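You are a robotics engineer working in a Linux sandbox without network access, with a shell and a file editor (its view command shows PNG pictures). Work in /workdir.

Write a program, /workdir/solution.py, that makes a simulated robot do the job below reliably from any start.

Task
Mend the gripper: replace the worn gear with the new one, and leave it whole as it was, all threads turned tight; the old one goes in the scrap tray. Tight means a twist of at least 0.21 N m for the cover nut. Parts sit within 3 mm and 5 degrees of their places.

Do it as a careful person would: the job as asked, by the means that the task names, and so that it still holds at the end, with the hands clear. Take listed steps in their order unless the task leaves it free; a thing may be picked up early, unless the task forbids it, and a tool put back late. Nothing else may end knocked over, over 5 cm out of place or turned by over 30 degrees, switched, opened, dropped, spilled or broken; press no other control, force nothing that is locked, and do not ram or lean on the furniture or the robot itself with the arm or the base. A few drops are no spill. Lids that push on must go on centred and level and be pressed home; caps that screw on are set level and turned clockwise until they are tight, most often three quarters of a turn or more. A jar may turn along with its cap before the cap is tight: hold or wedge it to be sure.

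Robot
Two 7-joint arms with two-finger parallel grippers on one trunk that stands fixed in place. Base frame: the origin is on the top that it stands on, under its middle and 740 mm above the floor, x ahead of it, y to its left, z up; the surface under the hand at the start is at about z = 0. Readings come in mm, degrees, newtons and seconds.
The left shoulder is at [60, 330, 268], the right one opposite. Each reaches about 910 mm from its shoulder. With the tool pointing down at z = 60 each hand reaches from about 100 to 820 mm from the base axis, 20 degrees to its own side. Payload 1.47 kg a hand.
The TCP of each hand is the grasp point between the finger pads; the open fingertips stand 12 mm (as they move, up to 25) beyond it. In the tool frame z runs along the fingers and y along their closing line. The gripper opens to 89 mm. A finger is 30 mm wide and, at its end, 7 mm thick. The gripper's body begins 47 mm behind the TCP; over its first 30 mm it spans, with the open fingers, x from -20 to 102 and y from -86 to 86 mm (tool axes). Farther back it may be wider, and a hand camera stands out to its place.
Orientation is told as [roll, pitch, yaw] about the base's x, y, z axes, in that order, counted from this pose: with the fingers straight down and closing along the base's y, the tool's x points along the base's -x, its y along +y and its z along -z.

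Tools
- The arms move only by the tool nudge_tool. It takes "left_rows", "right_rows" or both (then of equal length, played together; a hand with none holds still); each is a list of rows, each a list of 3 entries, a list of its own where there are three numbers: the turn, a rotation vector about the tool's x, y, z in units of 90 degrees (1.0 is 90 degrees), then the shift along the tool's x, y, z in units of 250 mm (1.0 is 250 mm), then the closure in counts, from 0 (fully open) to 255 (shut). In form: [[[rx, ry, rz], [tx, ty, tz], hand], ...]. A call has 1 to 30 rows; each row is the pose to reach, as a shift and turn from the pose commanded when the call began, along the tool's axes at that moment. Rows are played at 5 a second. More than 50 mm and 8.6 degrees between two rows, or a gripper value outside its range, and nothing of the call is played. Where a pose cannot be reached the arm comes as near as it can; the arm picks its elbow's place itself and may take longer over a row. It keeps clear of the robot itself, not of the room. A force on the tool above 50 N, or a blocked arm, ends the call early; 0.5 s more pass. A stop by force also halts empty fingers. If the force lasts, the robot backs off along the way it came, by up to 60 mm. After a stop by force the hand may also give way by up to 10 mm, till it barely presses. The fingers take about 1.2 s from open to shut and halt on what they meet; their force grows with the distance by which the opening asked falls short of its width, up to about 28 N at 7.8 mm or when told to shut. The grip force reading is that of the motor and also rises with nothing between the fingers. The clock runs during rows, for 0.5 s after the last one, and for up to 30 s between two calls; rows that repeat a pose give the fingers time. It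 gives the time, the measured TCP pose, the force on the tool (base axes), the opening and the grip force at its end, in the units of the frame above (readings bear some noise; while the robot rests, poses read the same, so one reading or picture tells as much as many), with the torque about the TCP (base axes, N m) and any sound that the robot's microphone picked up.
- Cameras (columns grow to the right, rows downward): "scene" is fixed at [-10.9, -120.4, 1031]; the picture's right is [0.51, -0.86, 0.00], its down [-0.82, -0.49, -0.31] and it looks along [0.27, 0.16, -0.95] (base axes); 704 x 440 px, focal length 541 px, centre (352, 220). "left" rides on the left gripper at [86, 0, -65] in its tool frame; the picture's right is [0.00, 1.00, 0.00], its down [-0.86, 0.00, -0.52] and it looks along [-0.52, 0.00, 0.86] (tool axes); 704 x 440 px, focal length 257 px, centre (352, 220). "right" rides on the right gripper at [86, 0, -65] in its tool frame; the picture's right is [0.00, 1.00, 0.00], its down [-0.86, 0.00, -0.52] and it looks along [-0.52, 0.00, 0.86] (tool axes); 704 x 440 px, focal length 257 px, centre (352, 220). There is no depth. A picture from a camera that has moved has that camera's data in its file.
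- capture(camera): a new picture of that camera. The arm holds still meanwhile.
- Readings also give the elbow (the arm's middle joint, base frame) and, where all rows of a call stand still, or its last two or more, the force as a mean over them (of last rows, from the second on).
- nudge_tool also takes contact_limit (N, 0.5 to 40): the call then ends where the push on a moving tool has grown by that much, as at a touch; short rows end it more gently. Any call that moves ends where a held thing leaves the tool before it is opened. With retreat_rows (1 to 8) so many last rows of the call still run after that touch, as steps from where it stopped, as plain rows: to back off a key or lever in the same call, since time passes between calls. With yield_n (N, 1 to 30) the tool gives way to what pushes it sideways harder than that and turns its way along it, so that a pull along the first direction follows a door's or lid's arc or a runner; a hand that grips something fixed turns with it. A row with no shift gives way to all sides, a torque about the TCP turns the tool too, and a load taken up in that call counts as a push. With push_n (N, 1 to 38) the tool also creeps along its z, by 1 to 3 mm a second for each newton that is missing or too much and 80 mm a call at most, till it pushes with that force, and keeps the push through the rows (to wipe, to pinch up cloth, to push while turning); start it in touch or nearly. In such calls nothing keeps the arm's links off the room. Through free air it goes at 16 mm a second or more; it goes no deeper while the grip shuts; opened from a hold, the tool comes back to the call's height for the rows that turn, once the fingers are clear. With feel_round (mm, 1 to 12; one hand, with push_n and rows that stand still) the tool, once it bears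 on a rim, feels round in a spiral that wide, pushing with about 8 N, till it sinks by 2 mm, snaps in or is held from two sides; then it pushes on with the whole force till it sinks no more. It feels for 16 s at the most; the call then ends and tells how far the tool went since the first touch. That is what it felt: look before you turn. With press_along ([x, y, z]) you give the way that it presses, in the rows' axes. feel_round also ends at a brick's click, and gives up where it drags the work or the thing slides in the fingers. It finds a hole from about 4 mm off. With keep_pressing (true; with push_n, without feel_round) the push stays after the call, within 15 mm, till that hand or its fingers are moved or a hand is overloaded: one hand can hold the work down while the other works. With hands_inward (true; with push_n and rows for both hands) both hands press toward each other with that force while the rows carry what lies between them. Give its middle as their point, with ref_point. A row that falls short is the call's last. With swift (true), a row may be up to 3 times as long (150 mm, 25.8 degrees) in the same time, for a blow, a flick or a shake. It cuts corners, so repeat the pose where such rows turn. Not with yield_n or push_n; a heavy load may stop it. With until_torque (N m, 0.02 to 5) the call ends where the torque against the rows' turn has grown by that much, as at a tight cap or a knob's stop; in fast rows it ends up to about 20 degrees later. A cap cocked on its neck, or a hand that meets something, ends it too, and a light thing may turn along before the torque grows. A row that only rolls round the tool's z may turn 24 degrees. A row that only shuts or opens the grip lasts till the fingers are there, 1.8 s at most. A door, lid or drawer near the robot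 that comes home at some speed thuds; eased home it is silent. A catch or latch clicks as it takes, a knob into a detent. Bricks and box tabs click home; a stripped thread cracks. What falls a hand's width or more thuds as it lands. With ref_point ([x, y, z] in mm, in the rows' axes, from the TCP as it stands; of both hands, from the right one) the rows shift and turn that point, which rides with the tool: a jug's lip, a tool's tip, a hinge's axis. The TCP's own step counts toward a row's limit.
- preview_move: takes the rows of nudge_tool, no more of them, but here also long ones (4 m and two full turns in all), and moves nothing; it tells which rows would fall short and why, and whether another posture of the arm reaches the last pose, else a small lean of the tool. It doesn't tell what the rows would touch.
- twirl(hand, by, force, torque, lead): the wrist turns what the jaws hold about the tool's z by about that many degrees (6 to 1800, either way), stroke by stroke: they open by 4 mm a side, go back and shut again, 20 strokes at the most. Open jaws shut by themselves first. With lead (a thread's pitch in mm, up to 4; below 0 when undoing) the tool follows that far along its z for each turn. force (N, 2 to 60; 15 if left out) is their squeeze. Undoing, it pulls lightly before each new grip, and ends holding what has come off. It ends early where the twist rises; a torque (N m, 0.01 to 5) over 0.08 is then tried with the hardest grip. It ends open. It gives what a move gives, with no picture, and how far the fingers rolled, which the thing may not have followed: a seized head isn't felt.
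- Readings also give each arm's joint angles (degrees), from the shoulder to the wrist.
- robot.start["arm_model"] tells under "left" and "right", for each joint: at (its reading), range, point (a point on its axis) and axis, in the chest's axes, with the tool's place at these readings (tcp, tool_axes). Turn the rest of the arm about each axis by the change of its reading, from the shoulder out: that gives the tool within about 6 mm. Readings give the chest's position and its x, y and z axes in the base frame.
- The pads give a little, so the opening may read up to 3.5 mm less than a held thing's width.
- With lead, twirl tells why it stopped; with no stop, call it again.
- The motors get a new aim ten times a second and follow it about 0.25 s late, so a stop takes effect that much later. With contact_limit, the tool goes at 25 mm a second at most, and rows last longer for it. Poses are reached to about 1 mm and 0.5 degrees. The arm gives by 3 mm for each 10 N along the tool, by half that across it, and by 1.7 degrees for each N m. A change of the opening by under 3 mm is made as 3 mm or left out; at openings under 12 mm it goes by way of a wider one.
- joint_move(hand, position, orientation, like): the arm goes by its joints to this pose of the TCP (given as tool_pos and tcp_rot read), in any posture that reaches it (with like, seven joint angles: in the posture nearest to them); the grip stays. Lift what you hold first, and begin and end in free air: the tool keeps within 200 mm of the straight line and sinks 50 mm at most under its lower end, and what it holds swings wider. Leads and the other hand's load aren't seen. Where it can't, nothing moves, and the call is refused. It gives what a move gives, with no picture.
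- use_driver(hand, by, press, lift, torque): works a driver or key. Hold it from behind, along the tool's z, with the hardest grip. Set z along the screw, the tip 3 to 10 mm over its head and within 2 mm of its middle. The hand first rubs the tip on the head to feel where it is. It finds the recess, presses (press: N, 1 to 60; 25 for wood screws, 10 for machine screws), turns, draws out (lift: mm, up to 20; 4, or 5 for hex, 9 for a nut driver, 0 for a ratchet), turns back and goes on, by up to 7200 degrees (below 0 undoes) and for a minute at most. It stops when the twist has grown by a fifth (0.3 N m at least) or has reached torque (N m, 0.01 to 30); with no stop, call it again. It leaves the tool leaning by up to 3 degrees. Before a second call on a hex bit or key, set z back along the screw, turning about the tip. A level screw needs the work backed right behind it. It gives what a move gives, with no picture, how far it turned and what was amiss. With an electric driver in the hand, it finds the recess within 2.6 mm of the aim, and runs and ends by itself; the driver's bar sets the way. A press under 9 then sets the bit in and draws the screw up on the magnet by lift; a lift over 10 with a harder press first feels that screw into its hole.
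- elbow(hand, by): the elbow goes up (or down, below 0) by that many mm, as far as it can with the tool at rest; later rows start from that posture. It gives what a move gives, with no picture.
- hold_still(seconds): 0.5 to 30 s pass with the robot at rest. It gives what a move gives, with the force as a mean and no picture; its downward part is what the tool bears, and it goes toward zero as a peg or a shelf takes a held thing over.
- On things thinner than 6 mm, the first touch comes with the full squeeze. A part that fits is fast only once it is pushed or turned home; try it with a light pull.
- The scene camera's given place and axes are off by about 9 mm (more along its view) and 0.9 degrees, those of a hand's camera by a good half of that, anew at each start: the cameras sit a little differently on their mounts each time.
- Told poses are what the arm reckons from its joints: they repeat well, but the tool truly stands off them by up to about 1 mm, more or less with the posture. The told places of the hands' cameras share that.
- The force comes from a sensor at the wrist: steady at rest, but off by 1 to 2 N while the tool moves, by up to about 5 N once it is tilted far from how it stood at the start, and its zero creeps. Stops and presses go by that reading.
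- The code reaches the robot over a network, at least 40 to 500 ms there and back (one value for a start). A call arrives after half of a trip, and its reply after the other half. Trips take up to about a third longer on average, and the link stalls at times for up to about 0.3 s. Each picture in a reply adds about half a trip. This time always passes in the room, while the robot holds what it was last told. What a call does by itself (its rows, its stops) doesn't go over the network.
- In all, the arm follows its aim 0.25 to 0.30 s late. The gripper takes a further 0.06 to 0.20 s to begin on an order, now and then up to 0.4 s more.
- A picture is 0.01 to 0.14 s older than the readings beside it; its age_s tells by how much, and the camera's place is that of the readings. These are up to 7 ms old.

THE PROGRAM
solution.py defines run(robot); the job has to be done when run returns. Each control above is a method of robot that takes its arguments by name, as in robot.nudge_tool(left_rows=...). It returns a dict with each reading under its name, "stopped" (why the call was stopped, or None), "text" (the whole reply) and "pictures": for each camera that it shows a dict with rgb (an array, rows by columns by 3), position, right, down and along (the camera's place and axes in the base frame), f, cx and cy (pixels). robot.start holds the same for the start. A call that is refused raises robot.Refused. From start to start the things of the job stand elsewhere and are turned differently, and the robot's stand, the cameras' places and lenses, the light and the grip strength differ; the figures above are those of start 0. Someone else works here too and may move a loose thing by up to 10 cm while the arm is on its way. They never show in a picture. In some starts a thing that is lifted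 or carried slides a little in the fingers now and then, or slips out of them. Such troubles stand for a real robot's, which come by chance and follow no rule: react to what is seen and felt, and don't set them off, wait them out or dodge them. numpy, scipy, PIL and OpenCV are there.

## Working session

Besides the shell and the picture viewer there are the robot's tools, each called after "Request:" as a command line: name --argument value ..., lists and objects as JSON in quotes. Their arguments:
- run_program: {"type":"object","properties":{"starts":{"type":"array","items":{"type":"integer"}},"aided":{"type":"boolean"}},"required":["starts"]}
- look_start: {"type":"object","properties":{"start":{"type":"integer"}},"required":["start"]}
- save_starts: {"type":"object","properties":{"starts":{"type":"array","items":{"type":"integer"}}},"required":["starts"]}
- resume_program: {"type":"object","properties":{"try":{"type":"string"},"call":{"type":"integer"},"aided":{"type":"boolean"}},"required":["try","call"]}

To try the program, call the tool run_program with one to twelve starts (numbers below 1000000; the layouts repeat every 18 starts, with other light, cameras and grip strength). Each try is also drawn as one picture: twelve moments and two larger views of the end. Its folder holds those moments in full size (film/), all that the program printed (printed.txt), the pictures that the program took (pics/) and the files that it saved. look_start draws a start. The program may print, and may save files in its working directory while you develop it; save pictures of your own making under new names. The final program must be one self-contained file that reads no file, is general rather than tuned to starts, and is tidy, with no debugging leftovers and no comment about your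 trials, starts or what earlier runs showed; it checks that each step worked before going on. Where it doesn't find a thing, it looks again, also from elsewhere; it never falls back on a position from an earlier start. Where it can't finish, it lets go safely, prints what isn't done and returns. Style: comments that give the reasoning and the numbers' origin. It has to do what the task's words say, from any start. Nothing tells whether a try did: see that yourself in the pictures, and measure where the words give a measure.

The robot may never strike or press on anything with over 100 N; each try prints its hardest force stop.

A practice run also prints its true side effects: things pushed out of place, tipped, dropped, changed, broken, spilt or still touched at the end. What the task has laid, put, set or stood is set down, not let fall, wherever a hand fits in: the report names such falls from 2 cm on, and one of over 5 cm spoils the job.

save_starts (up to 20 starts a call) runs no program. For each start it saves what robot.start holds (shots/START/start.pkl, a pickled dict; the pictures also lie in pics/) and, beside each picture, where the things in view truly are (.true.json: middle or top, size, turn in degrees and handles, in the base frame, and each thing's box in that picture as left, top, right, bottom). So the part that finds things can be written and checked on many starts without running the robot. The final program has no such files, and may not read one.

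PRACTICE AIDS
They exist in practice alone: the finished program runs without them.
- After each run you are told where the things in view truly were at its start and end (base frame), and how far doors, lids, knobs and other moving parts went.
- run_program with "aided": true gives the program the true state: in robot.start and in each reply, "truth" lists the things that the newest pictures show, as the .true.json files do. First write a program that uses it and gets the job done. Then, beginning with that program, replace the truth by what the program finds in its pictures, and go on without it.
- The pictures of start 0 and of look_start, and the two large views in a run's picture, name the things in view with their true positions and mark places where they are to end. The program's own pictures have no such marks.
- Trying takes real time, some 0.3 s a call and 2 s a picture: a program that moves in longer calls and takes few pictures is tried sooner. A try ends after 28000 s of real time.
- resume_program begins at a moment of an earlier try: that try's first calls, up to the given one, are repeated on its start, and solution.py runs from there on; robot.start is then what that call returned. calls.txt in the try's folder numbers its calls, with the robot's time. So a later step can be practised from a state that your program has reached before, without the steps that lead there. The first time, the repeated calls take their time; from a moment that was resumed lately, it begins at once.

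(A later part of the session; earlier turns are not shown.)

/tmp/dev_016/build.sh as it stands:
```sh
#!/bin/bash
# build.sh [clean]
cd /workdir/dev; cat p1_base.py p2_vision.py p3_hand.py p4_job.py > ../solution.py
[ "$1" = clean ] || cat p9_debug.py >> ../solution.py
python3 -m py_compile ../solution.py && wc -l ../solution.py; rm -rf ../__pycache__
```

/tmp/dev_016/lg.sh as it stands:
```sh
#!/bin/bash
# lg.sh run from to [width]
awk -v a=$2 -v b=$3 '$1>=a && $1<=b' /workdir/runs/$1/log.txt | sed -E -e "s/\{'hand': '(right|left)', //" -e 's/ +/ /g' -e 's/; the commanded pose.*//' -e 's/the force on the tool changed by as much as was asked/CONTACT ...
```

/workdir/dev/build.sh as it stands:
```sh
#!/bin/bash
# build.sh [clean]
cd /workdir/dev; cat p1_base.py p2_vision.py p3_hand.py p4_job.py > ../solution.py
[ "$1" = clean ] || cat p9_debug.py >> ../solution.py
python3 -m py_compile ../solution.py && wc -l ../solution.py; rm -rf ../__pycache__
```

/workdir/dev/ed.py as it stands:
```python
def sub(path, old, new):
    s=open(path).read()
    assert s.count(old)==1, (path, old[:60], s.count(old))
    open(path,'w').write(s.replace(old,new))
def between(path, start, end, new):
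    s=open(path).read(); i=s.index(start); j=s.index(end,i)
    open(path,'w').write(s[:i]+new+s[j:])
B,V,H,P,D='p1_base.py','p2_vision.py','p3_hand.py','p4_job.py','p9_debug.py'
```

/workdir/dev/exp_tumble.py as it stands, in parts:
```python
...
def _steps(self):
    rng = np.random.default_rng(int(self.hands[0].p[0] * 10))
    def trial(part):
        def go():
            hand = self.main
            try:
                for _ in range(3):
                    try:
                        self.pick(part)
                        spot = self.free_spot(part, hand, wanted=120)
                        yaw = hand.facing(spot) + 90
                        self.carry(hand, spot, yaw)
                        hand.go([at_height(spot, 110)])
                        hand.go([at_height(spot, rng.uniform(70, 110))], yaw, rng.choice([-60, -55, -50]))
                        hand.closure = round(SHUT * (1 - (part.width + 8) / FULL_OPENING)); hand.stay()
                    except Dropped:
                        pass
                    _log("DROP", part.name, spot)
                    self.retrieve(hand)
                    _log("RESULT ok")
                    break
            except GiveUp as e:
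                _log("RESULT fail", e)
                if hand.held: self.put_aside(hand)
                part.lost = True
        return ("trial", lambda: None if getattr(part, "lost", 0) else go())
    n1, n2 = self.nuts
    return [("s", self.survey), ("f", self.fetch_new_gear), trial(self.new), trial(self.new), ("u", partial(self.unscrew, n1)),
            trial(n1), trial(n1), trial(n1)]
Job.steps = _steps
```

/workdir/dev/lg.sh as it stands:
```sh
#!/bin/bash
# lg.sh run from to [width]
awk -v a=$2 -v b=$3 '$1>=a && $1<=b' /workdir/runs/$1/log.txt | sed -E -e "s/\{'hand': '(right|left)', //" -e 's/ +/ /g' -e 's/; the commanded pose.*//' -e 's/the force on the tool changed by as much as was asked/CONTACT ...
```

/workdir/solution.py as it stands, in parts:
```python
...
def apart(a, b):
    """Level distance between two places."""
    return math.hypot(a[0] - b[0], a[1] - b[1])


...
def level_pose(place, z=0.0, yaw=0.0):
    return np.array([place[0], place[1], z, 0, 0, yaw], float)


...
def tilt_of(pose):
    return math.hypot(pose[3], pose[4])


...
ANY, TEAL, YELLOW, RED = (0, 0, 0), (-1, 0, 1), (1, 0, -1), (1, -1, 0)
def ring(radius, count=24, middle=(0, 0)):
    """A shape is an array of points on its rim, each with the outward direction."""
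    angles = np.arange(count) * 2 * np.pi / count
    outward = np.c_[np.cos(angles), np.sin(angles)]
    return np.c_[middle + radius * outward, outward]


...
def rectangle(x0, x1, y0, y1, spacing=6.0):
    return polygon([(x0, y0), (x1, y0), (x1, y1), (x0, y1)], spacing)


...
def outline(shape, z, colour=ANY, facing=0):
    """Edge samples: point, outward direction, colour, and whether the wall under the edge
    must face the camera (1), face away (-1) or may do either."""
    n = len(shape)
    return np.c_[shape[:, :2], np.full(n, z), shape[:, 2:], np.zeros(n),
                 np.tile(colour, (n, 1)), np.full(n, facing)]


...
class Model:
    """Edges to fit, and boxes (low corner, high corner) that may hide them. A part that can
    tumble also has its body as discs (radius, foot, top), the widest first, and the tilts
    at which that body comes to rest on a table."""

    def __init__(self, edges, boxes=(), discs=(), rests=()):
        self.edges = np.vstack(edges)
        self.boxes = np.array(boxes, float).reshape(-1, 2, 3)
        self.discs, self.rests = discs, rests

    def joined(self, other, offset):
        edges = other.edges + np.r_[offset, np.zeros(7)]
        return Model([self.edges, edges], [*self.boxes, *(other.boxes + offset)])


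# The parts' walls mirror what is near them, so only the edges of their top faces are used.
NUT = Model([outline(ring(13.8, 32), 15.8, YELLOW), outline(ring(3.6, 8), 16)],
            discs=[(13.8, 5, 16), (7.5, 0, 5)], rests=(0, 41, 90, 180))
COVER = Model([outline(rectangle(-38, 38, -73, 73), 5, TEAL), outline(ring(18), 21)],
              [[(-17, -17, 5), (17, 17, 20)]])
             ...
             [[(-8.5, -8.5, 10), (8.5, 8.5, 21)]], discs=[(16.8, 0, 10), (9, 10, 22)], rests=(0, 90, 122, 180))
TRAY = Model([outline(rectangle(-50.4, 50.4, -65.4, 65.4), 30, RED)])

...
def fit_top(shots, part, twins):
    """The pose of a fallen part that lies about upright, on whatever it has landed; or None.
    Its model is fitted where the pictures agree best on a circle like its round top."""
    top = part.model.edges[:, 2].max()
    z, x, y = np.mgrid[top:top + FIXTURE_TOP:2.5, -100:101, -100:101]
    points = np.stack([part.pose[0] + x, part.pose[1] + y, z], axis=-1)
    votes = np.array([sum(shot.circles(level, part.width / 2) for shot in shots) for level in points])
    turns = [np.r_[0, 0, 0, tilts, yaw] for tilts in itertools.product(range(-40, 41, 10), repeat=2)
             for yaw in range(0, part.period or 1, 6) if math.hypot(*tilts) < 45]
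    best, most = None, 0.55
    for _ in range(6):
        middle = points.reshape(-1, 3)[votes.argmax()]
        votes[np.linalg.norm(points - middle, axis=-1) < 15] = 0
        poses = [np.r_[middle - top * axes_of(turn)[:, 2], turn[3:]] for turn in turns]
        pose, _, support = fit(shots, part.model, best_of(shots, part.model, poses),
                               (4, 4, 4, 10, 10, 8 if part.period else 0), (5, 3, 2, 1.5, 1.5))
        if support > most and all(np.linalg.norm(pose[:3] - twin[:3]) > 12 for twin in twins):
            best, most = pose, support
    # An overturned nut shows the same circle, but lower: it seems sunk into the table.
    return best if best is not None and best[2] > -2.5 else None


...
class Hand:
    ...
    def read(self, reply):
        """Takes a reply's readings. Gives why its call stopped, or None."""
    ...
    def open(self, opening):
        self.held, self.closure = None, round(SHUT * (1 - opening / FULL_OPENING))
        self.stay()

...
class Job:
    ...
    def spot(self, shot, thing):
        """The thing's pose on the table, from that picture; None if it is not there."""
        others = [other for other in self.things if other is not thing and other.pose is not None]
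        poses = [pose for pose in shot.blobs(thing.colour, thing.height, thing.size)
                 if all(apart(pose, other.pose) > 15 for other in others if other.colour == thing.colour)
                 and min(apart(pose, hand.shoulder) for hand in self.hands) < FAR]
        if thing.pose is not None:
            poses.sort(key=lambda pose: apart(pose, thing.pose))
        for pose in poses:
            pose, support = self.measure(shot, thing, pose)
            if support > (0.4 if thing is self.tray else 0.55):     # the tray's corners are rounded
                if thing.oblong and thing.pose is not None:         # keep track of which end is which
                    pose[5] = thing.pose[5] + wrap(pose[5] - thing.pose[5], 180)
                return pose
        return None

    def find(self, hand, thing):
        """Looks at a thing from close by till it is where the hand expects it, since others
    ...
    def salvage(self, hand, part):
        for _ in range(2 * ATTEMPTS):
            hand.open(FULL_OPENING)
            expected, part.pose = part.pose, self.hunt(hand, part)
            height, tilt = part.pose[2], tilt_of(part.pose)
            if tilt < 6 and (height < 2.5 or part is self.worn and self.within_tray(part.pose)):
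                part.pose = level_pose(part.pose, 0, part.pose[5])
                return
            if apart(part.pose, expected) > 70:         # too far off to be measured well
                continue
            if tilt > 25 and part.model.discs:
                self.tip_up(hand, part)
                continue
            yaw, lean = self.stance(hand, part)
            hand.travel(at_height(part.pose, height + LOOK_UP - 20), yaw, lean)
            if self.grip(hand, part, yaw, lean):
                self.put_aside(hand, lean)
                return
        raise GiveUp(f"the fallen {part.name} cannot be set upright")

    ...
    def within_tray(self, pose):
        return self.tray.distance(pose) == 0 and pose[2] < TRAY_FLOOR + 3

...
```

```bash
cd /workdir; python3 dev/drops.py 023; python3 dev/sum.py 023; grep -c tip_up runs/023*/log.txt
```

```text
023_start0
   53 new gear at(186,-56) [[289, 7, 11] z0 y-101 t0] hunt(292,6,z0,t0) ok
   74 new gear at(222,-80) [[235, -51, 13] z-11 y-122 t122] hunt(244,-46,z20,t122) grip=T hunt(187,-81,z1,t1) ok
   134 first nut at(446,-90) [[375, 182, 63] z55 y-90 t0; [291, 2, 8] z0 y-10 t180] hunt(290,2,z16,t180) hunt(292,2,z0,t0) ok
   162 first nut at(446,-90) [[375, 182, 63] z55 y-90 t0; [427, -51, 8] z0 y57 t180] hunt(428,-50,z0,t0) ok
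   183 first nut at(446,-90) [[375, 182, 63] z55 y-90 t0; [429, -70, 8] z0 y172 t180] hunt(430,-70,z0,t0) ok
023_start3
   44 new gear at(342,-82) [[374, -55, 13] z-11 y-34 t122] hunt(382,-57,z19,t122) grip=T hunt(356,-88,z1,t1) ok
   85 new gear at(356,-86) [[339, -74, 11] z0 y-142 t0] hunt(340,-74,z1,t1) ok
   125 first nut at(220,-72) [[275, 182, 63] z55 y-90 t0; [111, -79, 8] z0 y-93 t0] hunt(111,-79,z0,t3) ok
   143 first nut at(186,-72) [[275, 182, 63] z55 y-90 t0; [172, -75, 8] z0 y-45 t0] hunt(172,-75,z0,t3) ok
   163 first nut at(186,-72) [[275, 182, 63] z55 y-90 t0; [51, 2, 8] z0 y40 t180] fail the first nut is n
023_start13
   55 new gear at(288,-40) [[266, -40, 11] z0 y161 t0] hunt(266,-40,z0,t1) ok
   76 new gear at(288,-40) [[270, -15, 11] z0 y-104 t0] hunt(270,-15,z0,t1) ok
   121 first nut at(392,-80) [[225, 232, 63] z55 y-90 t0; [376, -54, 8] z0 y-19 t0] hunt(377,-53,z2,t6) ok
   142 first nut at(396,-72) [[225, 232, 63] z55 y-90 t0; [394, 7, 8] z0 y-179 t0] hunt(394,7,z0,t1) ok
   165 first nut at(396,-70) [[225, 232, 63] z55 y-90 t0; [258, -23, 13] z-6 y102 t90] hunt(266,-20,z14,t90) hunt(266,-20,z14,t90) grip=T hunt(276,-22,z14,t90) grip=F hunt(276,-22,z14,t90) grip=F hunt(274,-22,z14,t90) grip=F hunt(274,-22,z14,t90) grip=F hunt(276,-22,z14,t90) grip=F hunt(274,-22,z14,t90) grip=F hunt(274,-22,z14,t90) grip=T hunt(412,-84,z1,t0) ok
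023_start0 g 28.7 -920 -920 -380H
      20:bring_near 53:retrieve 55:hunt 74:retrieve 76:hunt 96:hunt 134:retrieve 136:hunt 145:hunt 162:retrieve 164:hunt 183:retrieve 185:hunt
023_start3 g 26.7 -870 -870 -600
      30:grip=False 44:retrieve 46:hunt 66:hunt 85:retrieve 87:hunt 105:pull_off 125:retrieve 127:hunt 143:retrieve 145:hunt 163:retrieve 165:hunt 180:! hunt GiveUp('the first nut is not to be found')
023_start13 g 23.6 -560 -620 -620 -501 -140H
      21:bring_near 55:retrieve 57:hunt 76:retrieve 78:hunt 98:pull_off 102:pull_off=False 121:retrieve 123:hunt 142:retrieve 144:hunt 165:retrieve 167:hunt 176:hunt 191:hunt 203:reach_for=False 205:grip=False 206:hunt 218:reach_for=False 220:grip=False 221:hunt 233:reach_for=False 235:grip=False 236:hunt 248:reach_for=False 250:grip=False 251:hunt 263:reach_for=False 265:grip=False 266:hunt 278:reach_for=False 280:grip=False 281:hunt 301:hunt
runs/023_start0/log.txt:1
runs/023_start13/log.txt:8
runs/023_start3/log.txt:1
```

```bash
cd /workdir; dev/lg.sh 023_start0 134 193 200 | grep -v "\. nudge" | cut -c1-210
```

```text
 134 437.0 DROP first nut [446. -90. 0. 0. 0. 90.]
 134 437.0 > retrieve (right) 
 135 438.4 > salvage (right,first nut) 
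 136 440.3 > hunt (right,first nut) 
 140 449.1 TRUE new gear [186, -82, 11] z0 y-43 t0; gripper cover [375, 120, 60] z50 y-90 t0; cover nut [375, 182, 63] z55 y-90 t0; cover nut [291, 2, 8] z0 y-10 t180; scrap tray [335, -260, 15] z0 y-
 142 452.3 TRUE new gear [186, -82, 11] z0 y-43 t0; gripper cover [375, 120, 60] z50 y-90 t0; cover nut [375, 182, 63] z55 y-90 t0; cover nut [291, 2, 8] z0 y-10 t180; scrap tray [335, -260, 15] z0 y-
 144 455.4 TRUE new gear [186, -82, 11] z0 y-43 t0; gripper cover [375, 120, 60] z50 y-90 t0; cover nut [375, 182, 63] z55 y-90 t0; cover nut [291, 2, 8] z0 y-10 t180; scrap tray [335, -260, 15] z0 y-
 144 455.4 fit (shot140,shot142,shot144) ['NUT'] [351.51 -3.76 54.23 -11.89 2.44 0. ] d [ 0.94 0.36 1.49 -1.89 2.44 0. ] sup 0.23 [ 4.58 3.13 -6.65 0.72 -0.42 0.49]
 144 455.4 fit (shot140,shot142,shot144) ['NUT'] [ 364.2 -170.79 76.34 -37.06 -20.28 0. ] d [ 0.59 0.62 -0.79 2.94 -0.28 0. ] sup 0.15 [ 4.58 3.13 -6.65 0.72 -0.42 0.49]
 144 455.4 fit (shot140,shot142,shot144) ['NUT'] [364.36 -5.44 65.62 14.37 -12.64 0. ] d [ 0.03 0.13 0.13 4.37 -2.64 0. ] sup 0.20 [ 4.58 3.13 -6.65 0.72 -0.42 0.49]
 144 455.4 fit (shot140,shot142,shot144) ['NUT'] [466.81 17.58 78.14 -23. 37.01 0. ] d [-0.69 -0.04 1. -3. -2.99 0. ] sup 0.11 [ 4.58 3.13 -6.65 0.72 -0.42 0.49]
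 144 455.4 fit (shot140,shot142,shot144) ['NUT'] [349.6 -29.74 52.89 -9.81 -5.05 0. ] d [ 0.03 1.38 0.15 0.19 -5.05 0. ] sup 0.16 [ 4.58 3.13 -6.65 0.72 -0.42 0.49]
 144 455.4 fit (shot140,shot142,shot144) ['NUT'] [ 382.52 -168.13 73.35 -15.84 -6.48 0. ] d [ 0.96 -5.31 -2.61 4.16 -6.48 0. ] sup 0.15 [ 4.58 3.13 -6.65 0.72 -0.42 0.49]
 144 455.4 fit_top None
 144 455.4 fit_body [290. 2. 16. 0. 180. 0.]
 144 455.4 < hunt [290. 2. 16. 0. 180. 0.]
 145 458.3 > hunt (right,first nut) 
 147 462.7 TRUE new gear [186, -82, 11] z0 y-43 t0; gripper cover [375, 120, 60] z50 y-90 t0; cover nut [375, 182, 63] z55 y-90 t0; cover nut [291, 2, 8] z0 y-10 t180; scrap tray [335, -260, 15] z0 y-
 149 465.9 TRUE new gear [186, -82, 11] z0 y-43 t0; gripper cover [375, 120, 60] z50 y-90 t0; cover nut [375, 182, 63] z55 y-90 t0; cover nut [291, 2, 8] z0 y-10 t180; scrap tray [335, -260, 15] z0 y-
 151 468.8 TRUE new gear [186, -82, 11] z0 y-43 t0; gripper cover [375, 120, 60] z50 y-90 t0; cover nut [375, 182, 63] z55 y-90 t0; cover nut [291, 2, 8] z0 y-10 t180; scrap tray [335, -260, 15] z0 y-
 151 468.8 fit (shot147,shot149,shot151) ['NUT'] [291.95 2.79 -3.86 0.83 -1.06 0. ] d [-0.05 -0.21 -3.86 0.83 -1.06 0. ] sup 0.82 [ 4.58 3.13 -6.65 0.72 -0.42 0.49]
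 151 468.8 fit (shot147,shot149,shot151) ['NUT'] [299.62 9.1 15.58 2.82 -14. 0. ] d [ 0.84 0.1 0.34 2.82 -4. 0. ] sup 0.23 [ 4.58 3.13 -6.65 0.72 -0.42 0.49]
 151 468.8 fit (shot147,shot149,shot151) ['NUT'] [330.4 99.31 37.36 16.09 -18.23 0. ] d [-0.97 -0.05 0.45 -3.91 1.77 0. ] sup 0.20 [ 4.58 3.13 -6.65 0.72 -0.42 0.49]
 151 468.8 fit (shot147,shot149,shot151) ['NUT'] [317.98 88.64 7.12 -27.4 27.46 0. ] d [-1.8 1.47 -3.45 2.6 7.46 0. ] sup 0.16 [ 4.58 3.13 -6.65 0.72 -0.42 0.49]
 151 468.8 fit (shot147,shot149,shot151) ['NUT'] [359.68 64.25 42.65 32.29 -27.74 0. ] d [ 1.05 -2.38 0.96 2.29 2.26 0. ] sup 0.01 [ 4.58 3.13 -6.65 0.72 -0.42 0.49]
 151 468.8 fit (shot147,shot149,shot151) ['NUT'] [313.18 98.88 47.81 11.49 -38.4 0. ] d [ 0.11 -0.16 0.68 -8.51 1.6 0. ] sup 0.17 [ 4.58 3.13 -6.65 0.72 -0.42 0.49]
 151 468.8 fit_top None
 151 468.8 fit_body [292. 2. 0. 0. 0. 0.]
 151 468.8 < hunt [292. 2. 0. 0. 0. 0.]
 151 468.8 RESULT ok
 151 468.8 > pick (first nut) 
 151 468.8 > find (right,first nut) 
 153 473.1 TRUE new gear [186, -82, 11] z0 y-43 t0; gripper cover [375, 120, 60] z50 y-90 t0; cover nut [375, 182, 63] z55 y-90 t0; cover nut [291, 2, 8] z0 y-10 t180; scrap tray [335, -260, 15] z0 y-
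 153 473.1 > spot (shot153,first nut) 
 153 473.1 fit (shot153) ['NUT'] [292.07 4.26 0. 0. 0. 90. ] d [0.07 2.26 0. 0. 0. 0. ] sup 0.57 
 153 473.1 < spot [292.07 4.26 0. 0. 0. 90. ]
 153 473.1 < find True
 153 473.1 > grip (right,first nut,-109.90) 
 153 473.1 > reach_for (right,first nut,-109.90,0.00) 
 156 478.6 < reach_for True
 157 480.2 < grip True
 157 480.2 > free_spot (first nut,right) {'wanted': 120}
 157 480.2 < free_spot [446. -90. 0. 0. 0. 90.]
 157 480.2 > carry (right,[446. -90. 0. 0. 0. 90.],301.85) 
 162 490.8 DROP first nut [446. -90. 0. 0. 0. 90.]
 162 490.8 > retrieve (right) 
 163 492.0 > salvage (right,first nut) 
 164 494.1 > hunt (right,first nut) 
 168 503.1 TRUE new gear [186, -82, 11] z0 y-43 t0; gripper cover [375, 120, 60] z50 y-90 t0; cover nut [375, 182, 63] z55 y-90 t0; cover nut [427, -51, 8] z0 y57 t180; scrap tray [335, -260, 15] z0 y
 170 506.3 TRUE new gear [186, -82, 11] z0 y-43 t0; gripper cover [375, 120, 60] z50 y-90 t0; cover nut [375, 182, 63] z55 y-90 t0; cover nut [427, -51, 8] z0 y57 t180; scrap tray [335, -260, 15] z0 y
 172 509.4 TRUE new gear [186, -82, 11] z0 y-43 t0; gripper cover [375, 120, 60] z50 y-90 t0; cover nut [375, 182, 63] z55 y-90 t0; cover nut [427, -51, 8] z0 y57 t180; scrap tray [335, -260, 15] z0 y
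 172 509.4 fit (shot168,shot170,shot172) ['NUT'] [428.59 -50.65 -4.12 1.86 -2.08 0. ] d [-0.32 0.53 -4.12 1.86 -2.08 0. ] sup 0.83 [ 4.58 3.13 -6.65 0.72 -0.42 0.49]
 172 509.4 fit (shot168,shot170,shot172) ['NUT'] [437.86 -48.63 15.23 2.18 -11.79 0. ] d [ 1.17 -0.45 -0.01 2.18 -1.79 0. ] sup 0.24 [ 4.58 3.13 -6.65 0.72 -0.42 0.49]
 172 509.4 fit (shot168,shot170,shot172) ['NUT'] [ 354.84 -169.05 69.54 -15.62 11.25 0. ] d [ 2.65 -0.42 -1.67 4.38 1.25 0. ] sup 0.12 [ 4.58 3.13 -6.65 0.72 -0.42 0.49]
 172 509.4 fit (shot168,shot170,shot172) ['NUT'] [428.01 -54.59 28.9 -49.86 -11.89 0. ] d [-2.46 -4.17 -2.57 -9.86 -1.89 0. ] sup 0.17 [ 4.58 3.13 -6.65 0.72 -0.42 0.49]
 172 509.4 fit (shot168,shot170,shot172) ['NUT'] [465.46 18.97 77.56 -19.99 44.85 0. ] d [-1.38 1.19 0.43 0.01 4.85 0. ] sup 0.12 [ 4.58 3.13 -6.65 0.72 -0.42 0.49]
 172 509.4 fit (shot168,shot170,shot172) ['NUT'] [430.83 -64.88 30.91 -6.8 41.06 0. ] d [ 1.15 -0.14 -0.56 3.2 1.06 0. ] sup 0.17 [ 4.58 3.13 -6.65 0.72 -0.42 0.49]
 172 509.4 fit_top None
 172 509.4 fit_body [428. -50. 0. 0. 0. 0.]
 172 509.4 < hunt [428. -50. 0. 0. 0. 0.]
 172 509.4 RESULT ok
 172 509.4 > pick (first nut) 
 172 509.4 > find (right,first nut) 
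 174 514.2 TRUE new gear [186, -82, 11] z0 y-43 t0; gripper cover [375, 120, 60] z50 y-90 t0; cover nut [375, 182, 63] z55 y-90 t0; cover nut [427, -51, 8] z0 y57 t180; scrap tray [335, -260, 15] z0 y
 174 514.2 > spot (shot174,first nut) 
 174 514.2 fit (shot174) ['NUT'] [430.24 -50.25 0. 0. 0. 90. ] d [1.24 0.75 0. 0. 0. 0. ] sup 0.57 
 174 514.2 < spot [430.24 -50.25 0. 0. 0. 90. ]
 174 514.2 < find True
 174 514.2 > grip (right,first nut,-142.60) 
 174 514.2 > reach_for (right,first nut,-142.60,0.00) 
 177 519.7 < reach_for True
 178 521.3 < grip True
 178 521.3 > free_spot (first nut,right) {'wanted': 120}
 178 521.3 < free_spot [446. -90. 0. 0. 0. 90.]
 178 521.3 > carry (right,[446. -90. 0. 0. 0. 90.],301.85) 
 183 531.5 DROP first nut [446. -90. 0. 0. 0. 90.]
 183 531.5 > retrieve (right) 
 184 532.8 > salvage (right,first nut) 
 185 534.6 > hunt (right,first nut) 
 189 543.6 TRUE new gear [186, -82, 11] z0 y-43 t0; gripper cover [375, 120, 60] z50 y-90 t0; cover nut [375, 182, 63] z55 y-90 t0; cover nut [429, -70, 8] z0 y172 t180; scrap tray [335, -260, 15] z0 
 191 546.8 TRUE new gear [186, -82, 11] z0 y-43 t0; gripper cover [375, 120, 60] z50 y-90 t0; cover nut [375, 182, 63] z55 y-90 t0; cover nut [429, -70, 8] z0 y172 t180; scrap tray [335, -260, 15] z0 
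 193 550.0 TRUE new gear [186, -82, 11] z0 y-43 t0; gripper cover [375, 120, 60] z50 y-90 t0; cover nut [375, 182, 63] z55 y-90 t0; cover nut [429, -70, 8] z0 y172 t180; scrap tray [335, -260, 15] z0 
 193 550.0 fit (shot189,shot191,shot193) ['NUT'] [430.36 -69.73 -3.57 1.79 -1.26 0. ] d [-0.22 0.09 -3.57 1.79 -1.26 0. ] sup 0.82 [ 4.58 3.13 -6.65 0.72 -0.42 0.49]
 193 550.0 fit (shot189,shot191,shot193) ['NUT'] [439.3 -66.01 14.28 3.6 -11.25 0. ] d [-0.06 -0.19 -0.97 3.6 -1.25 0. ] sup 0.24 [ 4.58 3.13 -6.65 0.72 -0.42 0.49]
 193 550.0 fit (shot189,shot191,shot193) ['NUT'] [427.85 -72.43 29.45 26.11 46.67 0. ] d [-2.66 -0.65 -0.18 6.11 6.67 0. ] sup 0.18 [ 4.58 3.13 -6.65 0.72 -0.42 0.49]
 193 550.0 fit (shot189,shot191,shot193) ['NUT'] [446.6 -72.45 50.86 44.48 16.69 0. ] d [ 2.05 0.3 1.23 4.48 -3.31 0. ] sup 0.12 [ 4.58 3.13 -6.65 0.72 -0.42 0.49]
 193 550.0 fit (shot189,shot191,shot193) ['NUT'] [469.19 15.58 81.51 -24.72 23.16 0. ] d [ 1.24 2.04 2.32 5.28 -6.84 0. ] sup 0.12 [ 4.58 3.13 -6.65 0.72 -0.42 0.49]
 193 550.0 fit (shot189,shot191,shot193) ['NUT'] [440.59 -52.84 49.53 17.9 40.26 0. ] d [ 0.07 -0.05 -0.1 -2.1 0.26 0. ] sup 0.16 [ 4.58 3.13 -6.65 0.72 -0.42 0.49]
 193 550.0 fit_top None
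 193 550.0 fit_body [430. -70. 0. 0. 0. 0.]
 193 550.0 < hunt [430. -70. 0. 0. 0. 0.]
 193 550.0 RESULT ok
 193 550.0 > stand_down () 
```

```bash
cd /workdir; dev/lg.sh 023_start13 176 222 230 | grep -v " fit (" | cut -c1-230
```

```text
 176 705.5 . nudge r 2r p [383.0, -53.6, 169.5] [-0.1, 0.0, -69.4] w 88.4 g 0.1 F [0.1, 0.3, 0.4] Tz 0.01 e 564 q [-99, 5, 140, 132, -4, 53, -67] 
 176 705.5 > hunt (right,first nut) 
 177 710.3 . nudge r 19r p [266.1, -19.9, 169.8] [0.2, 0.2, 166.5] w 88.4 g 0.0 F [0.3, 0.1, -0.1] Tz 0.01 e 562 q [-93, 16, 151, 142, -10, 53, 78] 
 178 710.3 TRUE new gear [270, 0, 11] z0 y-121 t0; gripper cover [225, 170, 60] z50 y-90 t0; cover nut [225, 232, 63] z55 y-90 t0; cover nut [258, -23, 13] z-6 y102 t90; scrap tray [185, -210, 15] z0 y-90 t0
 179 714.3 . nudge r 12r p [266.5, -20.3, 170.2] [-0.1, 0.1, -123.8] w 88.4 g 0.0 F [0.2, 0.3, 0.4] Tz 0.01 e 558 q [-82, 19, 140, 142, -15, 54, 12] 
 180 714.3 TRUE new gear [270, 0, 11] z0 y-121 t0; gripper cover [225, 170, 60] z50 y-90 t0; cover nut [225, 232, 63] z55 y-90 t0; cover nut [258, -23, 13] z-6 y102 t90; scrap tray [185, -210, 15] z0 y-90 t0
 181 718.2 . nudge r 12r p [266.6, -20.0, 170.2] [0.0, 0.2, -53.7] w 88.4 g 0.1 F [0.0, 0.3, 0.3] Tz 0.01 e 550 q [-69, 24, 128, 141, -22, 56, -52] 
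 182 718.2 TRUE new gear [270, 0, 11] z0 y-121 t0; gripper cover [225, 170, 60] z50 y-90 t0; cover nut [225, 232, 63] z55 y-90 t0; cover nut [258, -23, 13] z-6 y102 t90; scrap tray [185, -210, 15] z0 y-90 t0
 182 718.2 fit_top None
 182 718.2 fit_body [266.34 -20.18 13.75 15.63 -88.63 0. ]
 182 718.2 < hunt [266.34 -20.18 13.75 15.63 -88.63 0. ]
 182 718.2 > tip_up (right,first nut) 
 183 724.1 . nudge r 13r p [255.9, -22.2, 108.5] [-0.3, -20.0, 10.0] w 88.4 g 0.0 F [0.3, 0.4, 0.1] Tz 0.0 e 554 q [-67, 21, 129, 155, -56, 40, -84] 
 183 724.1 > grip (right,first nut,10.00,20) 
 183 724.1 > reach_for (right,first nut,10.00,20) 
 184 726.0 . nudge r 2r p [255.8, -22.1, 108.6] [-0.3, -20.0, 10.0] w 47.2 g 0.0 F [0.3, 0.4, 0.2] Tz 0.0 e 554 q [-67, 21, 129, 155, -56, 40, -84] 
 185 727.9 . nudge r 4r p [247.7, -23.3, 64.4] [0.2, -20.0, 9.7] w 47.2 g 0.2 F [0.2, 0.2, 0.1] Tz 0.0 e 562 q [-64, 10, 124, 157, -59, 27, -78] 
 186 730.4 . nudge r 8r {'contact_limit': 8} p [247.6, -21.0, 37.3] [0.8, -20.3, 9.6] w 48.0 g 1.2 F [-0.9, 1.7, 6.3] Tz 0.02 e 560 q [-63, -1, 122, 157, -58, 16, -75] 
 186 730.4 < reach_for True
 187 732.4 . nudge r 2r p [248.3, -20.4, 39.6] [0.2, -20.2, 9.9] w 25.6 g 23.0 F [-0.1, -1.6, 14.4] Tz -0.03 e 561 q [-63, 0, 122, 156, -57, 17, -77] 
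 187 732.4 < grip True
 187 732.4 > free_spot (first nut,right) {'wanted': 140}
 187 732.4 < free_spot [412. -84. 0. 0. 0. 0.]
 187 732.4 > carry (right,[412. -84. 0. 0. 0. 0.],304.92,20) 
 188 734.4 . nudge r 4r p [247.6, -23.4, 68.7] [0.2, -19.9, 10.1] w 0.0 g 18.0 F [0.3, 0.2, 0.0] Tz 0.0 e 562 q [-66, 11, 126, 157, -58, 28, -79] stop@3: the held thing left the tool
 188 734.4 ! carry Dropped()
 188 734.4 > let_go (right,first nut) 
 189 736.6 . nudge r 2r p [247.5, -23.7, 68.7] [0.1, -20.0, 10.1] w 47.2 g 0.0 F [0.4, 0.4, -0.2] Tz -0.01 e 561 q [-66, 11, 126, 157, -58, 28, -79] 
 190 738.5 . nudge r 4r p [248.0, -24.0, 115.6] [0.1, -20.0, 10.1] w 47.2 g 0.1 F [0.1, 0.5, 0.1] Tz -0.01 e 549 q [-66, 24, 130, 155, -56, 43, -83] 
 191 740.5 . nudge r 2r p [248.0, -24.1, 115.4] [0.1, -20.0, 10.1] w 88.8 g 0.0 F [0.1, 0.4, 0.1] Tz -0.01 e 549 q [-66, 24, 130, 155, -56, 43, -82] 
 191 740.5 > hunt (right,first nut) 
 192 742.1 . nudge r 3r p [248.4, -24.1, 170.1] [0.1, -20.0, 10.1] w 88.8 g 0.2 F [0.1, 0.2, -0.1] Tz 0.01 e 534 q [-68, 33, 137, 152, -51, 55, -88] 
 193 748.1 . nudge r 25r p [253.7, -22.7, 170.1] [-0.1, -5.2, -141.9] w 88.8 g 0.1 F [0.1, 0.5, 0.5] Tz 0.02 e 560 q [-82, 16, 140, 139, -10, 59, 28] 
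 194 750.8 . nudge r 9r p [255.8, -21.9, 169.9] [-0.3, 0.1, 167.4] w 88.8 g 0.0 F [0.1, 0.4, -0.1] Tz 0.01 e 560 q [-90, 19, 149, 144, -12, 53, 80] 
 195 750.8 TRUE new gear [287, 3, 11] z0 y-117 t0; gripper cover [225, 170, 60] z50 y-90 t0; cover nut [225, 232, 63] z55 y-90 t0; cover nut [267, -21, 13] z-6 y78 t90; scrap tray [185, -210, 15] z0 y-90 t0
 196 754.8 . nudge r 12r p [255.7, -21.7, 169.8] [-0.1, 0.1, -122.5] w 88.8 g 0.2 F [0.1, 0.6, 0.3] Tz 0.01 e 555 q [-78, 22, 138, 143, -18, 54, 14] 
 197 754.8 TRUE new gear [287, 3, 11] z0 y-117 t0; gripper cover [225, 170, 60] z50 y-90 t0; cover nut [225, 232, 63] z55 y-90 t0; cover nut [267, -21, 13] z-6 y78 t90; scrap tray [185, -210, 15] z0 y-90 t0
 198 758.8 . nudge r 12r p [256.0, -21.8, 170.3] [0.0, 0.0, -52.2] w 88.8 g 0.1 F [0.3, 0.5, 0.0] Tz 0.01 e 544 q [-66, 27, 127, 142, -25, 57, -50] 
 199 758.8 TRUE new gear [287, 3, 11] z0 y-117 t0; gripper cover [225, 170, 60] z50 y-90 t0; cover nut [225, 232, 63] z55 y-90 t0; cover nut [267, -21, 13] z-6 y78 t90; scrap tray [185, -210, 15] z0 y-90 t0
 199 758.8 fit_top None
 199 758.8 fit_body [276.34 -21.82 13.75 -15.63 -88.63 0. ]
 199 758.8 < hunt [276.34 -21.82 13.75 -15.63 -88.63 0. ]
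 199 758.8 > tip_up (right,first nut) 
 200 764.0 . nudge r 10r p [265.5, -20.1, 108.5] [-0.1, -19.7, -9.8] w 88.8 g 0.1 F [0.0, 0.3, 0.0] Tz 0.0 e 559 q [-62, 15, 126, 149, -47, 45, -70] 
 200 764.0 > grip (right,first nut,350.00,20) 
 200 764.0 > reach_for (right,first nut,350.00,20) 
 201 766.1 . nudge r 2r p [265.3, -20.1, 108.4] [0.0, -20.0, -9.8] w 47.6 g 0.1 F [0.2, 0.2, 0.0] Tz 0.01 e 559 q [-62, 15, 126, 150, -48, 45, -69] 
 202 767.8 . nudge r 4r p [258.3, -18.4, 64.3] [0.0, -20.1, -9.9] w 47.6 g 0.1 F [0.3, 0.3, 0.3] Tz 0.0 e 562 q [-58, 4, 122, 152, -45, 32, -68] 
 203 770.2 . nudge r 7r {'contact_limit': 8} p [258.3, -16.5, 40.0] [0.4, -20.1, -10.0] w 48.0 g 0.2 F [-0.2, -0.2, 2.0] Tz 0.0 e 557 q [-58, -6, 121, 152, -39, 23, -71] stop@7: CONTACT
 203 770.2 < reach_for False
 203 770.2 > let_go (right,first nut) 
 204 771.6 . nudge r 2r p [258.4, -16.4, 40.0] [0.4, -20.1, -10.0] w 48.0 g 0.5 F [-0.1, 0.6, 1.2] Tz 0.01 e 557 q [-58, -6, 121, 152, -39, 23, -71] 
 205 773.6 . nudge r 5r p [258.8, -17.1, 114.9] [0.3, -20.1, -10.0] w 47.6 g 0.0 F [0.1, 0.4, -0.2] Tz -0.01 e 556 q [-59, 18, 125, 149, -49, 48, -67] 
 205 773.6 < grip False
 206 775.5 . nudge r 2r p [258.8, -16.9, 114.9] [0.3, -20.1, -10.0] w 88.4 g 0.0 F [0.2, 0.4, -0.3] Tz -0.01 e 556 q [-59, 18, 125, 149, -49, 48, -67] 
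 206 775.5 > hunt (right,first nut) 
 207 777.1 . nudge r 3r p [258.8, -16.5, 169.8] [0.4, -20.1, -10.0] w 88.4 g 0.0 F [0.2, 0.5, -0.2] Tz -0.01 e 545 q [-61, 27, 131, 145, -47, 60, -70] 
 208 783.1 . nudge r 25r p [273.0, -20.9, 169.6] [0.2, -3.9, -158.3] w 88.4 g 0.1 F [0.2, 0.6, 0.2] Tz 0.02 e 559 q [-77, 16, 134, 138, -11, 57, 43] 
 209 785.5 . nudge r 7r p [276.9, -21.5, 169.4] [0.2, -0.2, 164.9] w 88.4 g 0.2 F [0.0, 0.5, 0.3] Tz 0.02 e 559 q [-83, 18, 139, 141, -14, 54, 81] 
 210 785.5 TRUE new gear [288, 3, 11] z0 y-117 t0; gripper cover [225, 170, 60] z50 y-90 t0; cover nut [225, 232, 63] z55 y-90 t0; cover nut [267, -21, 13] z-6 y78 t90; scrap tray [185, -210, 15] z0 y-90 t0
 211 789.6 . nudge r 12r p [275.9, -22.1, 170.6] [-0.1, -0.2, -125.1] w 88.4 g 0.1 F [-0.1, 0.4, -0.1] Tz 0.01 e 553 q [-72, 21, 130, 140, -20, 55, 16] 
 212 789.6 TRUE new gear [288, 3, 11] z0 y-117 t0; gripper cover [225, 170, 60] z50 y-90 t0; cover nut [225, 232, 63] z55 y-90 t0; cover nut [267, -21, 13] z-6 y78 t90; scrap tray [185, -210, 15] z0 y-90 t0
 213 793.6 . nudge r 12r p [276.5, -21.5, 170.3] [-0.1, 0.0, -55.0] w 88.4 g 0.0 F [0.3, 0.1, 0.2] Tz 0.01 e 535 q [-59, 30, 118, 140, -30, 59, -46] 
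 214 793.6 TRUE new gear [288, 3, 11] z0 y-117 t0; gripper cover [225, 170, 60] z50 y-90 t0; cover nut [225, 232, 63] z55 y-90 t0; cover nut [267, -21, 13] z-6 y78 t90; scrap tray [185, -210, 15] z0 y-90 t0
 214 793.6 fit_top None
 214 793.6 fit_body [276.34 -21.82 13.75 -15.63 -88.63 0. ]
 214 793.6 < hunt [276.34 -21.82 13.75 -15.63 -88.63 0. ]
 214 793.6 > tip_up (right,first nut) 
 215 799.0 . nudge r 11r p [265.7, -20.2, 108.3] [0.1, -19.9, -10.0] w 88.4 g 0.0 F [0.2, 0.4, 0.0] Tz 0.0 e 552 q [-52, 20, 117, 149, -53, 48, -66] 
 215 799.0 > grip (right,first nut,350.00,20) 
 215 799.0 > reach_for (right,first nut,350.00,20) 
 216 801.0 . nudge r 2r p [265.7, -19.9, 108.5] [0.1, -19.9, -10.0] w 48.4 g 0.1 F [0.2, 0.5, -0.1] Tz 0.0 e 552 q [-52, 20, 117, 149, -53, 48, -66] 
 217 802.7 . nudge r 4r p [257.7, -18.7, 64.4] [0.1, -19.9, -10.0] w 48.4 g 0.1 F [0.0, 0.3, 0.1] Tz 0.01 e 561 q [-44, 6, 107, 151, -48, 34, -66] 
 218 805.3 . nudge r 8r {'contact_limit': 8} p [259.1, -16.2, 39.0] [0.8, -20.1, -10.2] w 48.8 g 0.1 F [0.0, -0.2, 2.9] Tz 0.0 e 555 q [-45, -9, 109, 153, -32, 21, -76] stop@8: CONTACT
 218 805.3 < reach_for False
 218 805.3 > let_go (right,first nut) 
 219 806.8 . nudge r 2r p [258.2, -15.6, 39.3] [0.7, -20.0, -10.2] w 48.4 g 0.1 F [0.1, 0.5, 1.5] Tz 0.0 e 555 q [-45, -9, 109, 153, -32, 21, -76] 
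 220 808.7 . nudge r 5r p [258.5, -15.2, 114.8] [0.6, -20.0, -10.2] w 48.4 g 0.0 F [0.1, 0.3, -0.2] Tz 0.0 e 545 q [-48, 24, 115, 148, -55, 53, -63] 
 220 808.7 < grip False
 221 810.7 . nudge r 2r p [258.5, -15.0, 114.8] [0.6, -20.0, -10.2] w 88.4 g 0.0 F [0.0, 0.3, -0.2] Tz 0.0 e 545 q [-48, 24, 115, 148, -55, 53, -63] 
 221 810.7 > hunt (right,first nut) 
 222 812.3 . nudge r 3r p [258.4, -15.0, 170.3] [0.7, -20.0, -10.1] w 88.4 g 0.1 F [0.1, 0.1, -0.1] Tz 0.01 e 533 q [-52, 32, 124, 144, -52, 65, -66] 
```

```bash
cd /workdir; cat dev/lib0.py | head -40; grep -h "fit (shot[0-9]*) \['NUT'\]" -A1 runs/022*/log.txt runs/020*/log.txt | grep -B1 "< spot" | grep -o "sup [0-9.]*" | sort | uniq -c;  grep -h "fit (shot[0-9]*) \['GEAR'\]" -A1 runs/022*/log.txt runs/020*/log.txt | grep -B1 "< spot" | grep -o "sup [0-9.]*" | sort | uniq -c
```

```text
import numpy as np, math, pickle
from scipy.spatial.transform import Rotation as Rot
R0 = np.diag([-1.0, 1.0, -1.0])
def rpy_to_R(rpy):
    return Rot.from_euler('xyz', rpy, degrees=True).as_matrix() @ R0
def R_to_rpy(R):
    return Rot.from_matrix(R @ R0).as_euler('xyz', degrees=True)
class Arm:
    def __init__(s, robot, side):
        s.robot=robot; s.side=side; s.grip=0
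        s.take(robot.start)
        s.cp=s.p.copy(); s.cR=s.R.copy()
    def take(s, r):
        s.r=r
        s.p=np.array(r[s.side+'_tool_pos'],float); s.R=rpy_to_R(r[s.side+'_tcp_rot'])
        s.F=np.array(r[s.side+'_contact_force'],float); s.T=np.array(r[s.side+'_wrist_torque'],float)
        s.w=r[s.side+'_gripper_width']; s.q=r[s.side+'_joint angles']
    def log(s,tag=''):
        r=s.r
        print(tag,s.side,'t',r['t'],'p',s.p,'rot',r[s.side+'_tcp_rot'],'F',s.F,'T',s.T,'w',s.w,'gf',r[s.side+'_grip_force'],'q7',s.q[6],(r['stopped'] or '')[:40],flush=True)
    def rows(s,p,R,step=40,ang=8,grip=None,n=None):
        d=s.cR.T@(np.array(p,float)-s.cp); rv=np.degrees(Rot.from_matrix(s.cR.T@R).as_rotvec())
        if n is None: n=max(1,math.ceil(np.linalg.norm(d)/step),math.ceil(np.linalg.norm(rv)/ang))
        g=s.grip if grip is None else grip
        return [[list(rv*k/n/90),list(d*k/n/250),g] for k in range(1,n+1)]
    def move(s,p,R=None,step=40,ang=8,grip=None,hold=0,**kw):
        R=s.cR if R is None else R
        p=np.array(p,float)
        if grip is not None: s.grip=grip
        while True:
            rows=s.rows(p,R,step,ang)
            if len(rows)+hold<=30: break
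            rows=rows[:25]
            r=s.robot.nudge_tool(**{s.side+'_rows':rows},**kw); s.take(r)
            s.cp=s.cp+s.cR@np.array(rows[-1][1])*250; s.cR=s.cR@Rot.from_rotvec(np.radians(np.array(rows[-1][0])*90)).as_matrix()
            if r['stopped']:
                s.cp=s.p.copy(); s.cR=s.R.copy(); return r
        rows+= [rows[-1]]*hold
        r=s.robot.nudge_tool(**{s.side+'_rows':rows},**kw); s.take(r)
        if r['stopped']: s.cp=s.p.copy(); s.cR=s.R.copy()
      1 sup 0.80
      1 sup 0.82
      4 sup 0.85
      2 sup 0.88
      4 sup 0.90
      7 sup 0.93
      8 sup 0.95
      5 sup 0.97
      4 sup 1.00
      1 sup 0.61
      1 sup 0.63
      1 sup 0.64
      1 sup 0.66
      1 sup 0.67
      1 sup 0.72
      1 sup 0.74
      1 sup 0.75
      3 sup 0.76
      4 sup 0.77
      4 sup 0.78
      3 sup 0.79
      2 sup 0.81
      1 sup 0.82
      2 sup 0.83
      1 sup 0.84
      1 sup 0.85
      5 sup 0.86
      6 sup 0.87
      2 sup 0.88
      2 sup 0.89
      4 sup 0.90
      4 sup 0.91
      3 sup 0.92
      1 sup 0.94
      2 sup 0.96
```

```bash
cd /workdir/dev; python3 - <<'E'
exec(open('ed.py').read())
sub(V,'''    """Edges to fit, and boxes (low corner, high corner) that may hide them. A part that can
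    tumble also has its body as discs (radius, foot, top), the widest first, and the tilts
    at which that body comes to rest on a table."""

    def __init__(self, edges, boxes=(), discs=(), rests=()):
        self.edges = np.vstack(edges)
        self.boxes = np.array(boxes, float).reshape(-1, 2, 3)
        self.discs, self.rests = discs, rests
''','''    """Edges to fit, boxes (low corner, high corner) that may hide them, and the share of the
    edges that is enough for a find. A part that can tumble also has its body as discs (radius,
    foot, top), the widest first, and the tilts at which that body comes to rest on a table."""

    def __init__(self, edges, boxes=(), enough=0.55, discs=(), rests=()):
        self.edges = np.vstack(edges)
        self.boxes = np.array(boxes, float).reshape(-1, 2, 3)
        self.enough, self.discs, self.rests = enough, discs, rests
''')
sub(V,'''# The parts' walls mirror what is near them, so only the edges of their top faces are used.
NUT = Model([outline(ring(13.8, 32), 15.8, YELLOW), outline(ring(3.6, 8), 16)],
''','''# The parts' walls mirror what is near them, so only the edges of their top faces are used.
# An overturned nut still matches over half of these, an upright one 0.8 or more.
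NUT = Model([outline(ring(13.8, 32), 15.8, YELLOW), outline(ring(3.6, 8), 16)], enough=0.68,
''')
sub(V,'''TRAY = Model([outline(rectangle(-50.4, 50.4, -65.4, 65.4), 30, RED)])''','''TRAY = Model([outline(rectangle(-50.4, 50.4, -65.4, 65.4), 30, RED)], enough=0.4)     # its corners are rounded''')
sub(P,"if support > (0.4 if thing is self.tray else 0.55):     # the tray's corners are rounded","if support > thing.model.enough:")
sub(V,'''    # An overturned nut shows the same circle, but lower: it seems sunk into the table.
    return best if best is not None and best[2] > -2.5 else None
''','''    # An overturned nut shows the same circle 5 mm lower: it seems sunk into the table.
    return np.r_[best[:2], top, 0, 180, 0] if best is not None and best[2] < -2 else best
''')
sub(V,'''"""The pose of a fallen part that lies about upright, on whatever it has landed; or None.
    Its model''','''"""The pose of a fallen part that lies about level, on whatever it has landed; or None.
    Its model''')
sub(P,'''            height, tilt = part.pose[2], tilt_of(part.pose)
            if tilt < 6 and (height < 2.5 or part is self.worn and self.within_tray(part.pose)):
                part.pose = level_pose(part.pose, 0, part.pose[5])
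                return
            if apart(part.pose, expected) > 70:         # too far off to be measured well
                continue
''','''            if apart(part.pose, expected) > 70:         # too far off to be measured well
                continue
            height, tilt = part.pose[2], tilt_of(part.pose)
            if tilt < 7 and (height < 2.5 or part is self.worn and self.within_tray(part.pose)):
                part.pose = level_pose(part.pose, 0, part.pose[5])
                return
''')
s=open('exp_tumble.py').read()
s=s.replace('trial(self.new), trial(self.new), ','').replace('trial(n1), trial(n1), trial(n1)]','trial(n1), trial(n1), trial(n1), trial(n1)]').replace('rng.uniform(70, 110)','rng.uniform(60, 100)').replace('rng.choice([-60, -55, -50])','rng.choice([-60, -65])')
open('exp_tumble.py','w').write(s)
E
./build.sh; cat exp_tumble.py >> ../solution.py; grep -h "fit (shot[0-9]*) \['GEAR'\]" -A1 ../runs/022*/log.txt ../runs/020*/log.txt | grep -B1 "< spot" | grep "sup 0.[56]"
```

```text
1404 ../solution.py
 105  550.9              fit (shot105) ['GEAR'] [272.15 244.85   0.     0.     0.   100.53] d [ 0.15 -0.65  0.    0.    0.    0.53] sup 0.61 
 122  595.6              fit (shot122) ['GEAR'] [326.46 258.87   0.     0.     0.   123.17] d [-0.54  0.37  0.    0.    0.   -1.83] sup 0.66 
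  30   53.3            fit (shot30) ['GEAR'] [396.82 276.75   0.     0.     0.    53.52] d [-0.68  0.75  0.    0.    0.    0.08] sup 0.63 
  32   73.0            fit (shot32) ['GEAR'] [264.63 478.21   0.     0.     0.    86.4 ] d [-0.08  0.39  0.    0.    0.    0.44] sup 0.64 
 114  555.5              fit (shot114) ['GEAR'] [271.62 244.77   0.     0.     0.   130.03] d [ 0.62 -0.73  0.    0.    0.    0.03] sup 0.67 
```

Request:
run_program --starts '[0,9,4,1]' --aided true

```text
start 0: the program ran to its end; ended at 483 s after 160 calls; force stops 0; side effects: none; picture: runs/024_start0/film.png
truly, at the start (base frame, mm): short jaw middle [316.0, 102.0, 46.0], turned -90.0 degrees; long jaw middle [337.0, 137.0, 46.0], turned -90.0 degrees; new gear middle [202.0, 304.0, 11.0], turned -178.0 degrees; gripper cover middle [375.0, 120.0, 60.0], turned -90.0 degrees; cover nut middle [375.0, 182.0, 63.0], turned -90.0 degrees; cover nut middle [375.0, 58.0, 63.0], turned -90.0 degrees; grip scrap top [335.0, -260.0, 4.0], turned -90.0 degrees; gripper leaflet middle [608.0, 202.0, 133.0], turned -84.0 degrees; scrap tray middle [335.0, -260.0, 15.0], turned -90.0 degrees
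truly, at the end (base frame, mm): short jaw middle [316.0, 102.0, 46.0], turned -90.0 degrees; long jaw middle [337.0, 137.0, 46.0], turned -90.0 degrees; new gear middle [274.0, 260.0, 11.0], turned 174.0 degrees; gripper cover middle [375.0, 120.0, 60.0], turned -90.0 degrees; cover nut middle [375.0, 182.0, 63.0], turned -90.0 degrees; cover nut middle [433.0, -67.0, 8.0], turned 156.0 degrees; grip scrap top [335.0, -260.0, 4.0], turned -90.0 degrees; scrap tray middle [335.0, -260.0, 15.0], turned -90.0 degrees; gripper leaflet middle [608.0, 202.0, 133.0], turned -84.0 degrees
calls 160 t 483.4

start 9: the program ran to its end; ended at 713 s after 260 calls; force stops 0; side effects: none; picture: runs/024_start9/film.png
truly, at the start (base frame, mm): short jaw middle [316.0, 103.0, 46.0], turned -90.0 degrees; long jaw middle [336.0, 137.0, 46.0], turned -90.0 degrees; new gear middle [256.0, 338.0, 11.0], turned 20.0 degrees; gripper cover middle [375.0, 120.0, 60.0], turned -90.0 degrees; cover nut middle [375.0, 182.0, 63.0], turned -90.0 degrees; cover nut middle [375.0, 58.0, 63.0], turned -90.0 degrees; grip scrap top [335.0, -260.0, 4.0], turned -90.0 degrees; gripper leaflet middle [603.0, 234.0, 133.0], turned -74.0 degrees; scrap tray middle [335.0, -260.0, 15.0], turned -90.0 degrees
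truly, at the end (base frame, mm): short jaw middle [316.0, 103.0, 46.0], turned -90.0 degrees; long jaw middle [336.0, 137.0, 46.0], turned -90.0 degrees; new gear middle [327.0, 260.0, 11.0], turned 3.0 degrees; gripper cover middle [375.0, 120.0, 60.0], turned -90.0 degrees; cover nut middle [375.0, 182.0, 63.0], turned -90.0 degrees; cover nut middle [636.0, 0.0, 13.0], turned -77.0 degrees; grip scrap top [325.0, -259.0, 4.0], turned -89.0 degrees; gripper leaflet middle [596.0, 288.0, 133.0], turned -64.0 degrees; scrap tray middle [325.0, -259.0, 15.0], turned -89.0 degrees
calls 260 t 712.8

start 4: the program ran to its end; ended at 802 s after 288 calls; force stops 0; side effects: none; picture: runs/024_start4/film.png
truly, at the start (base frame, mm): short jaw middle [216.0, 102.0, 46.0], turned -90.0 degrees; long jaw middle [237.0, 137.0, 46.0], turned -90.0 degrees; new gear middle [322.0, 532.0, 11.0], turned -122.0 degrees; gripper cover middle [275.0, 120.0, 60.0], turned -90.0 degrees; cover nut middle [275.0, 182.0, 63.0], turned -90.0 degrees; cover nut middle [275.0, 58.0, 63.0], turned -90.0 degrees; grip scrap top [235.0, -260.0, 4.0], turned -90.0 degrees; gripper leaflet middle [527.0, 45.0, 133.0], turned -92.0 degrees
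truly, at the end (base frame, mm): short jaw middle [216.0, 102.0, 46.0], turned -90.0 degrees; long jaw middle [237.0, 137.0, 46.0], turned -90.0 degrees; new gear middle [312.0, 259.0, 11.0], turned -101.0 degrees; gripper cover middle [275.0, 120.0, 60.0], turned -90.0 degrees; cover nut middle [275.0, 182.0, 63.0], turned -90.0 degrees; cover nut middle [415.0, -345.0, 8.0], turned -3.0 degrees; grip scrap top [235.0, -260.0, 4.0], turned -90.0 degrees; scrap tray middle [235.0, -260.0, 15.0], turned -90.0 degrees; gripper leaflet middle [527.0, 52.0, 133.0], turned -92.0 degrees
calls 288 t 802.3

start 1: the program ran to its end; ended at 633 s after 224 calls; force stops 0; side effects: none; picture: runs/024_start1/film.png
truly, at the start (base frame, mm): short jaw middle [292.0, -128.0, 46.0], turned -45.0 degrees; long jaw middle [282.0, -89.0, 46.0], turned -45.0 degrees; new gear middle [153.0, 227.0, 11.0], turned 8.0 degrees; gripper cover middle [322.0, -74.0, 60.0], turned -45.0 degrees; cover nut middle [278.0, -30.0, 63.0], turned -45.0 degrees; cover nut middle [366.0, -118.0, 63.0], turned -45.0 degrees; grip scrap top [562.0, -371.0, 4.0], turned -45.0 degrees; gripper leaflet middle [566.0, 13.0, 133.0], turned -58.0 degrees; scrap tray middle [562.0, -371.0, 15.0], turned -45.0 degrees
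truly, at the end (base frame, mm): new gear middle [240.0, 42.0, 11.0], turned -2.0 degrees; gripper cover middle [322.0, -74.0, 60.0], turned -45.0 degrees; cover nut middle [330.0, -344.0, 8.0], turned -164.0 degrees; grip scrap top [562.0, -371.0, 4.0], turned -45.0 degrees; scrap tray middle [562.0, -371.0, 15.0], turned -45.0 degrees; gripper leaflet middle [566.0, 13.0, 133.0], turned -58.0 degrees
calls 224 t 633.2
```

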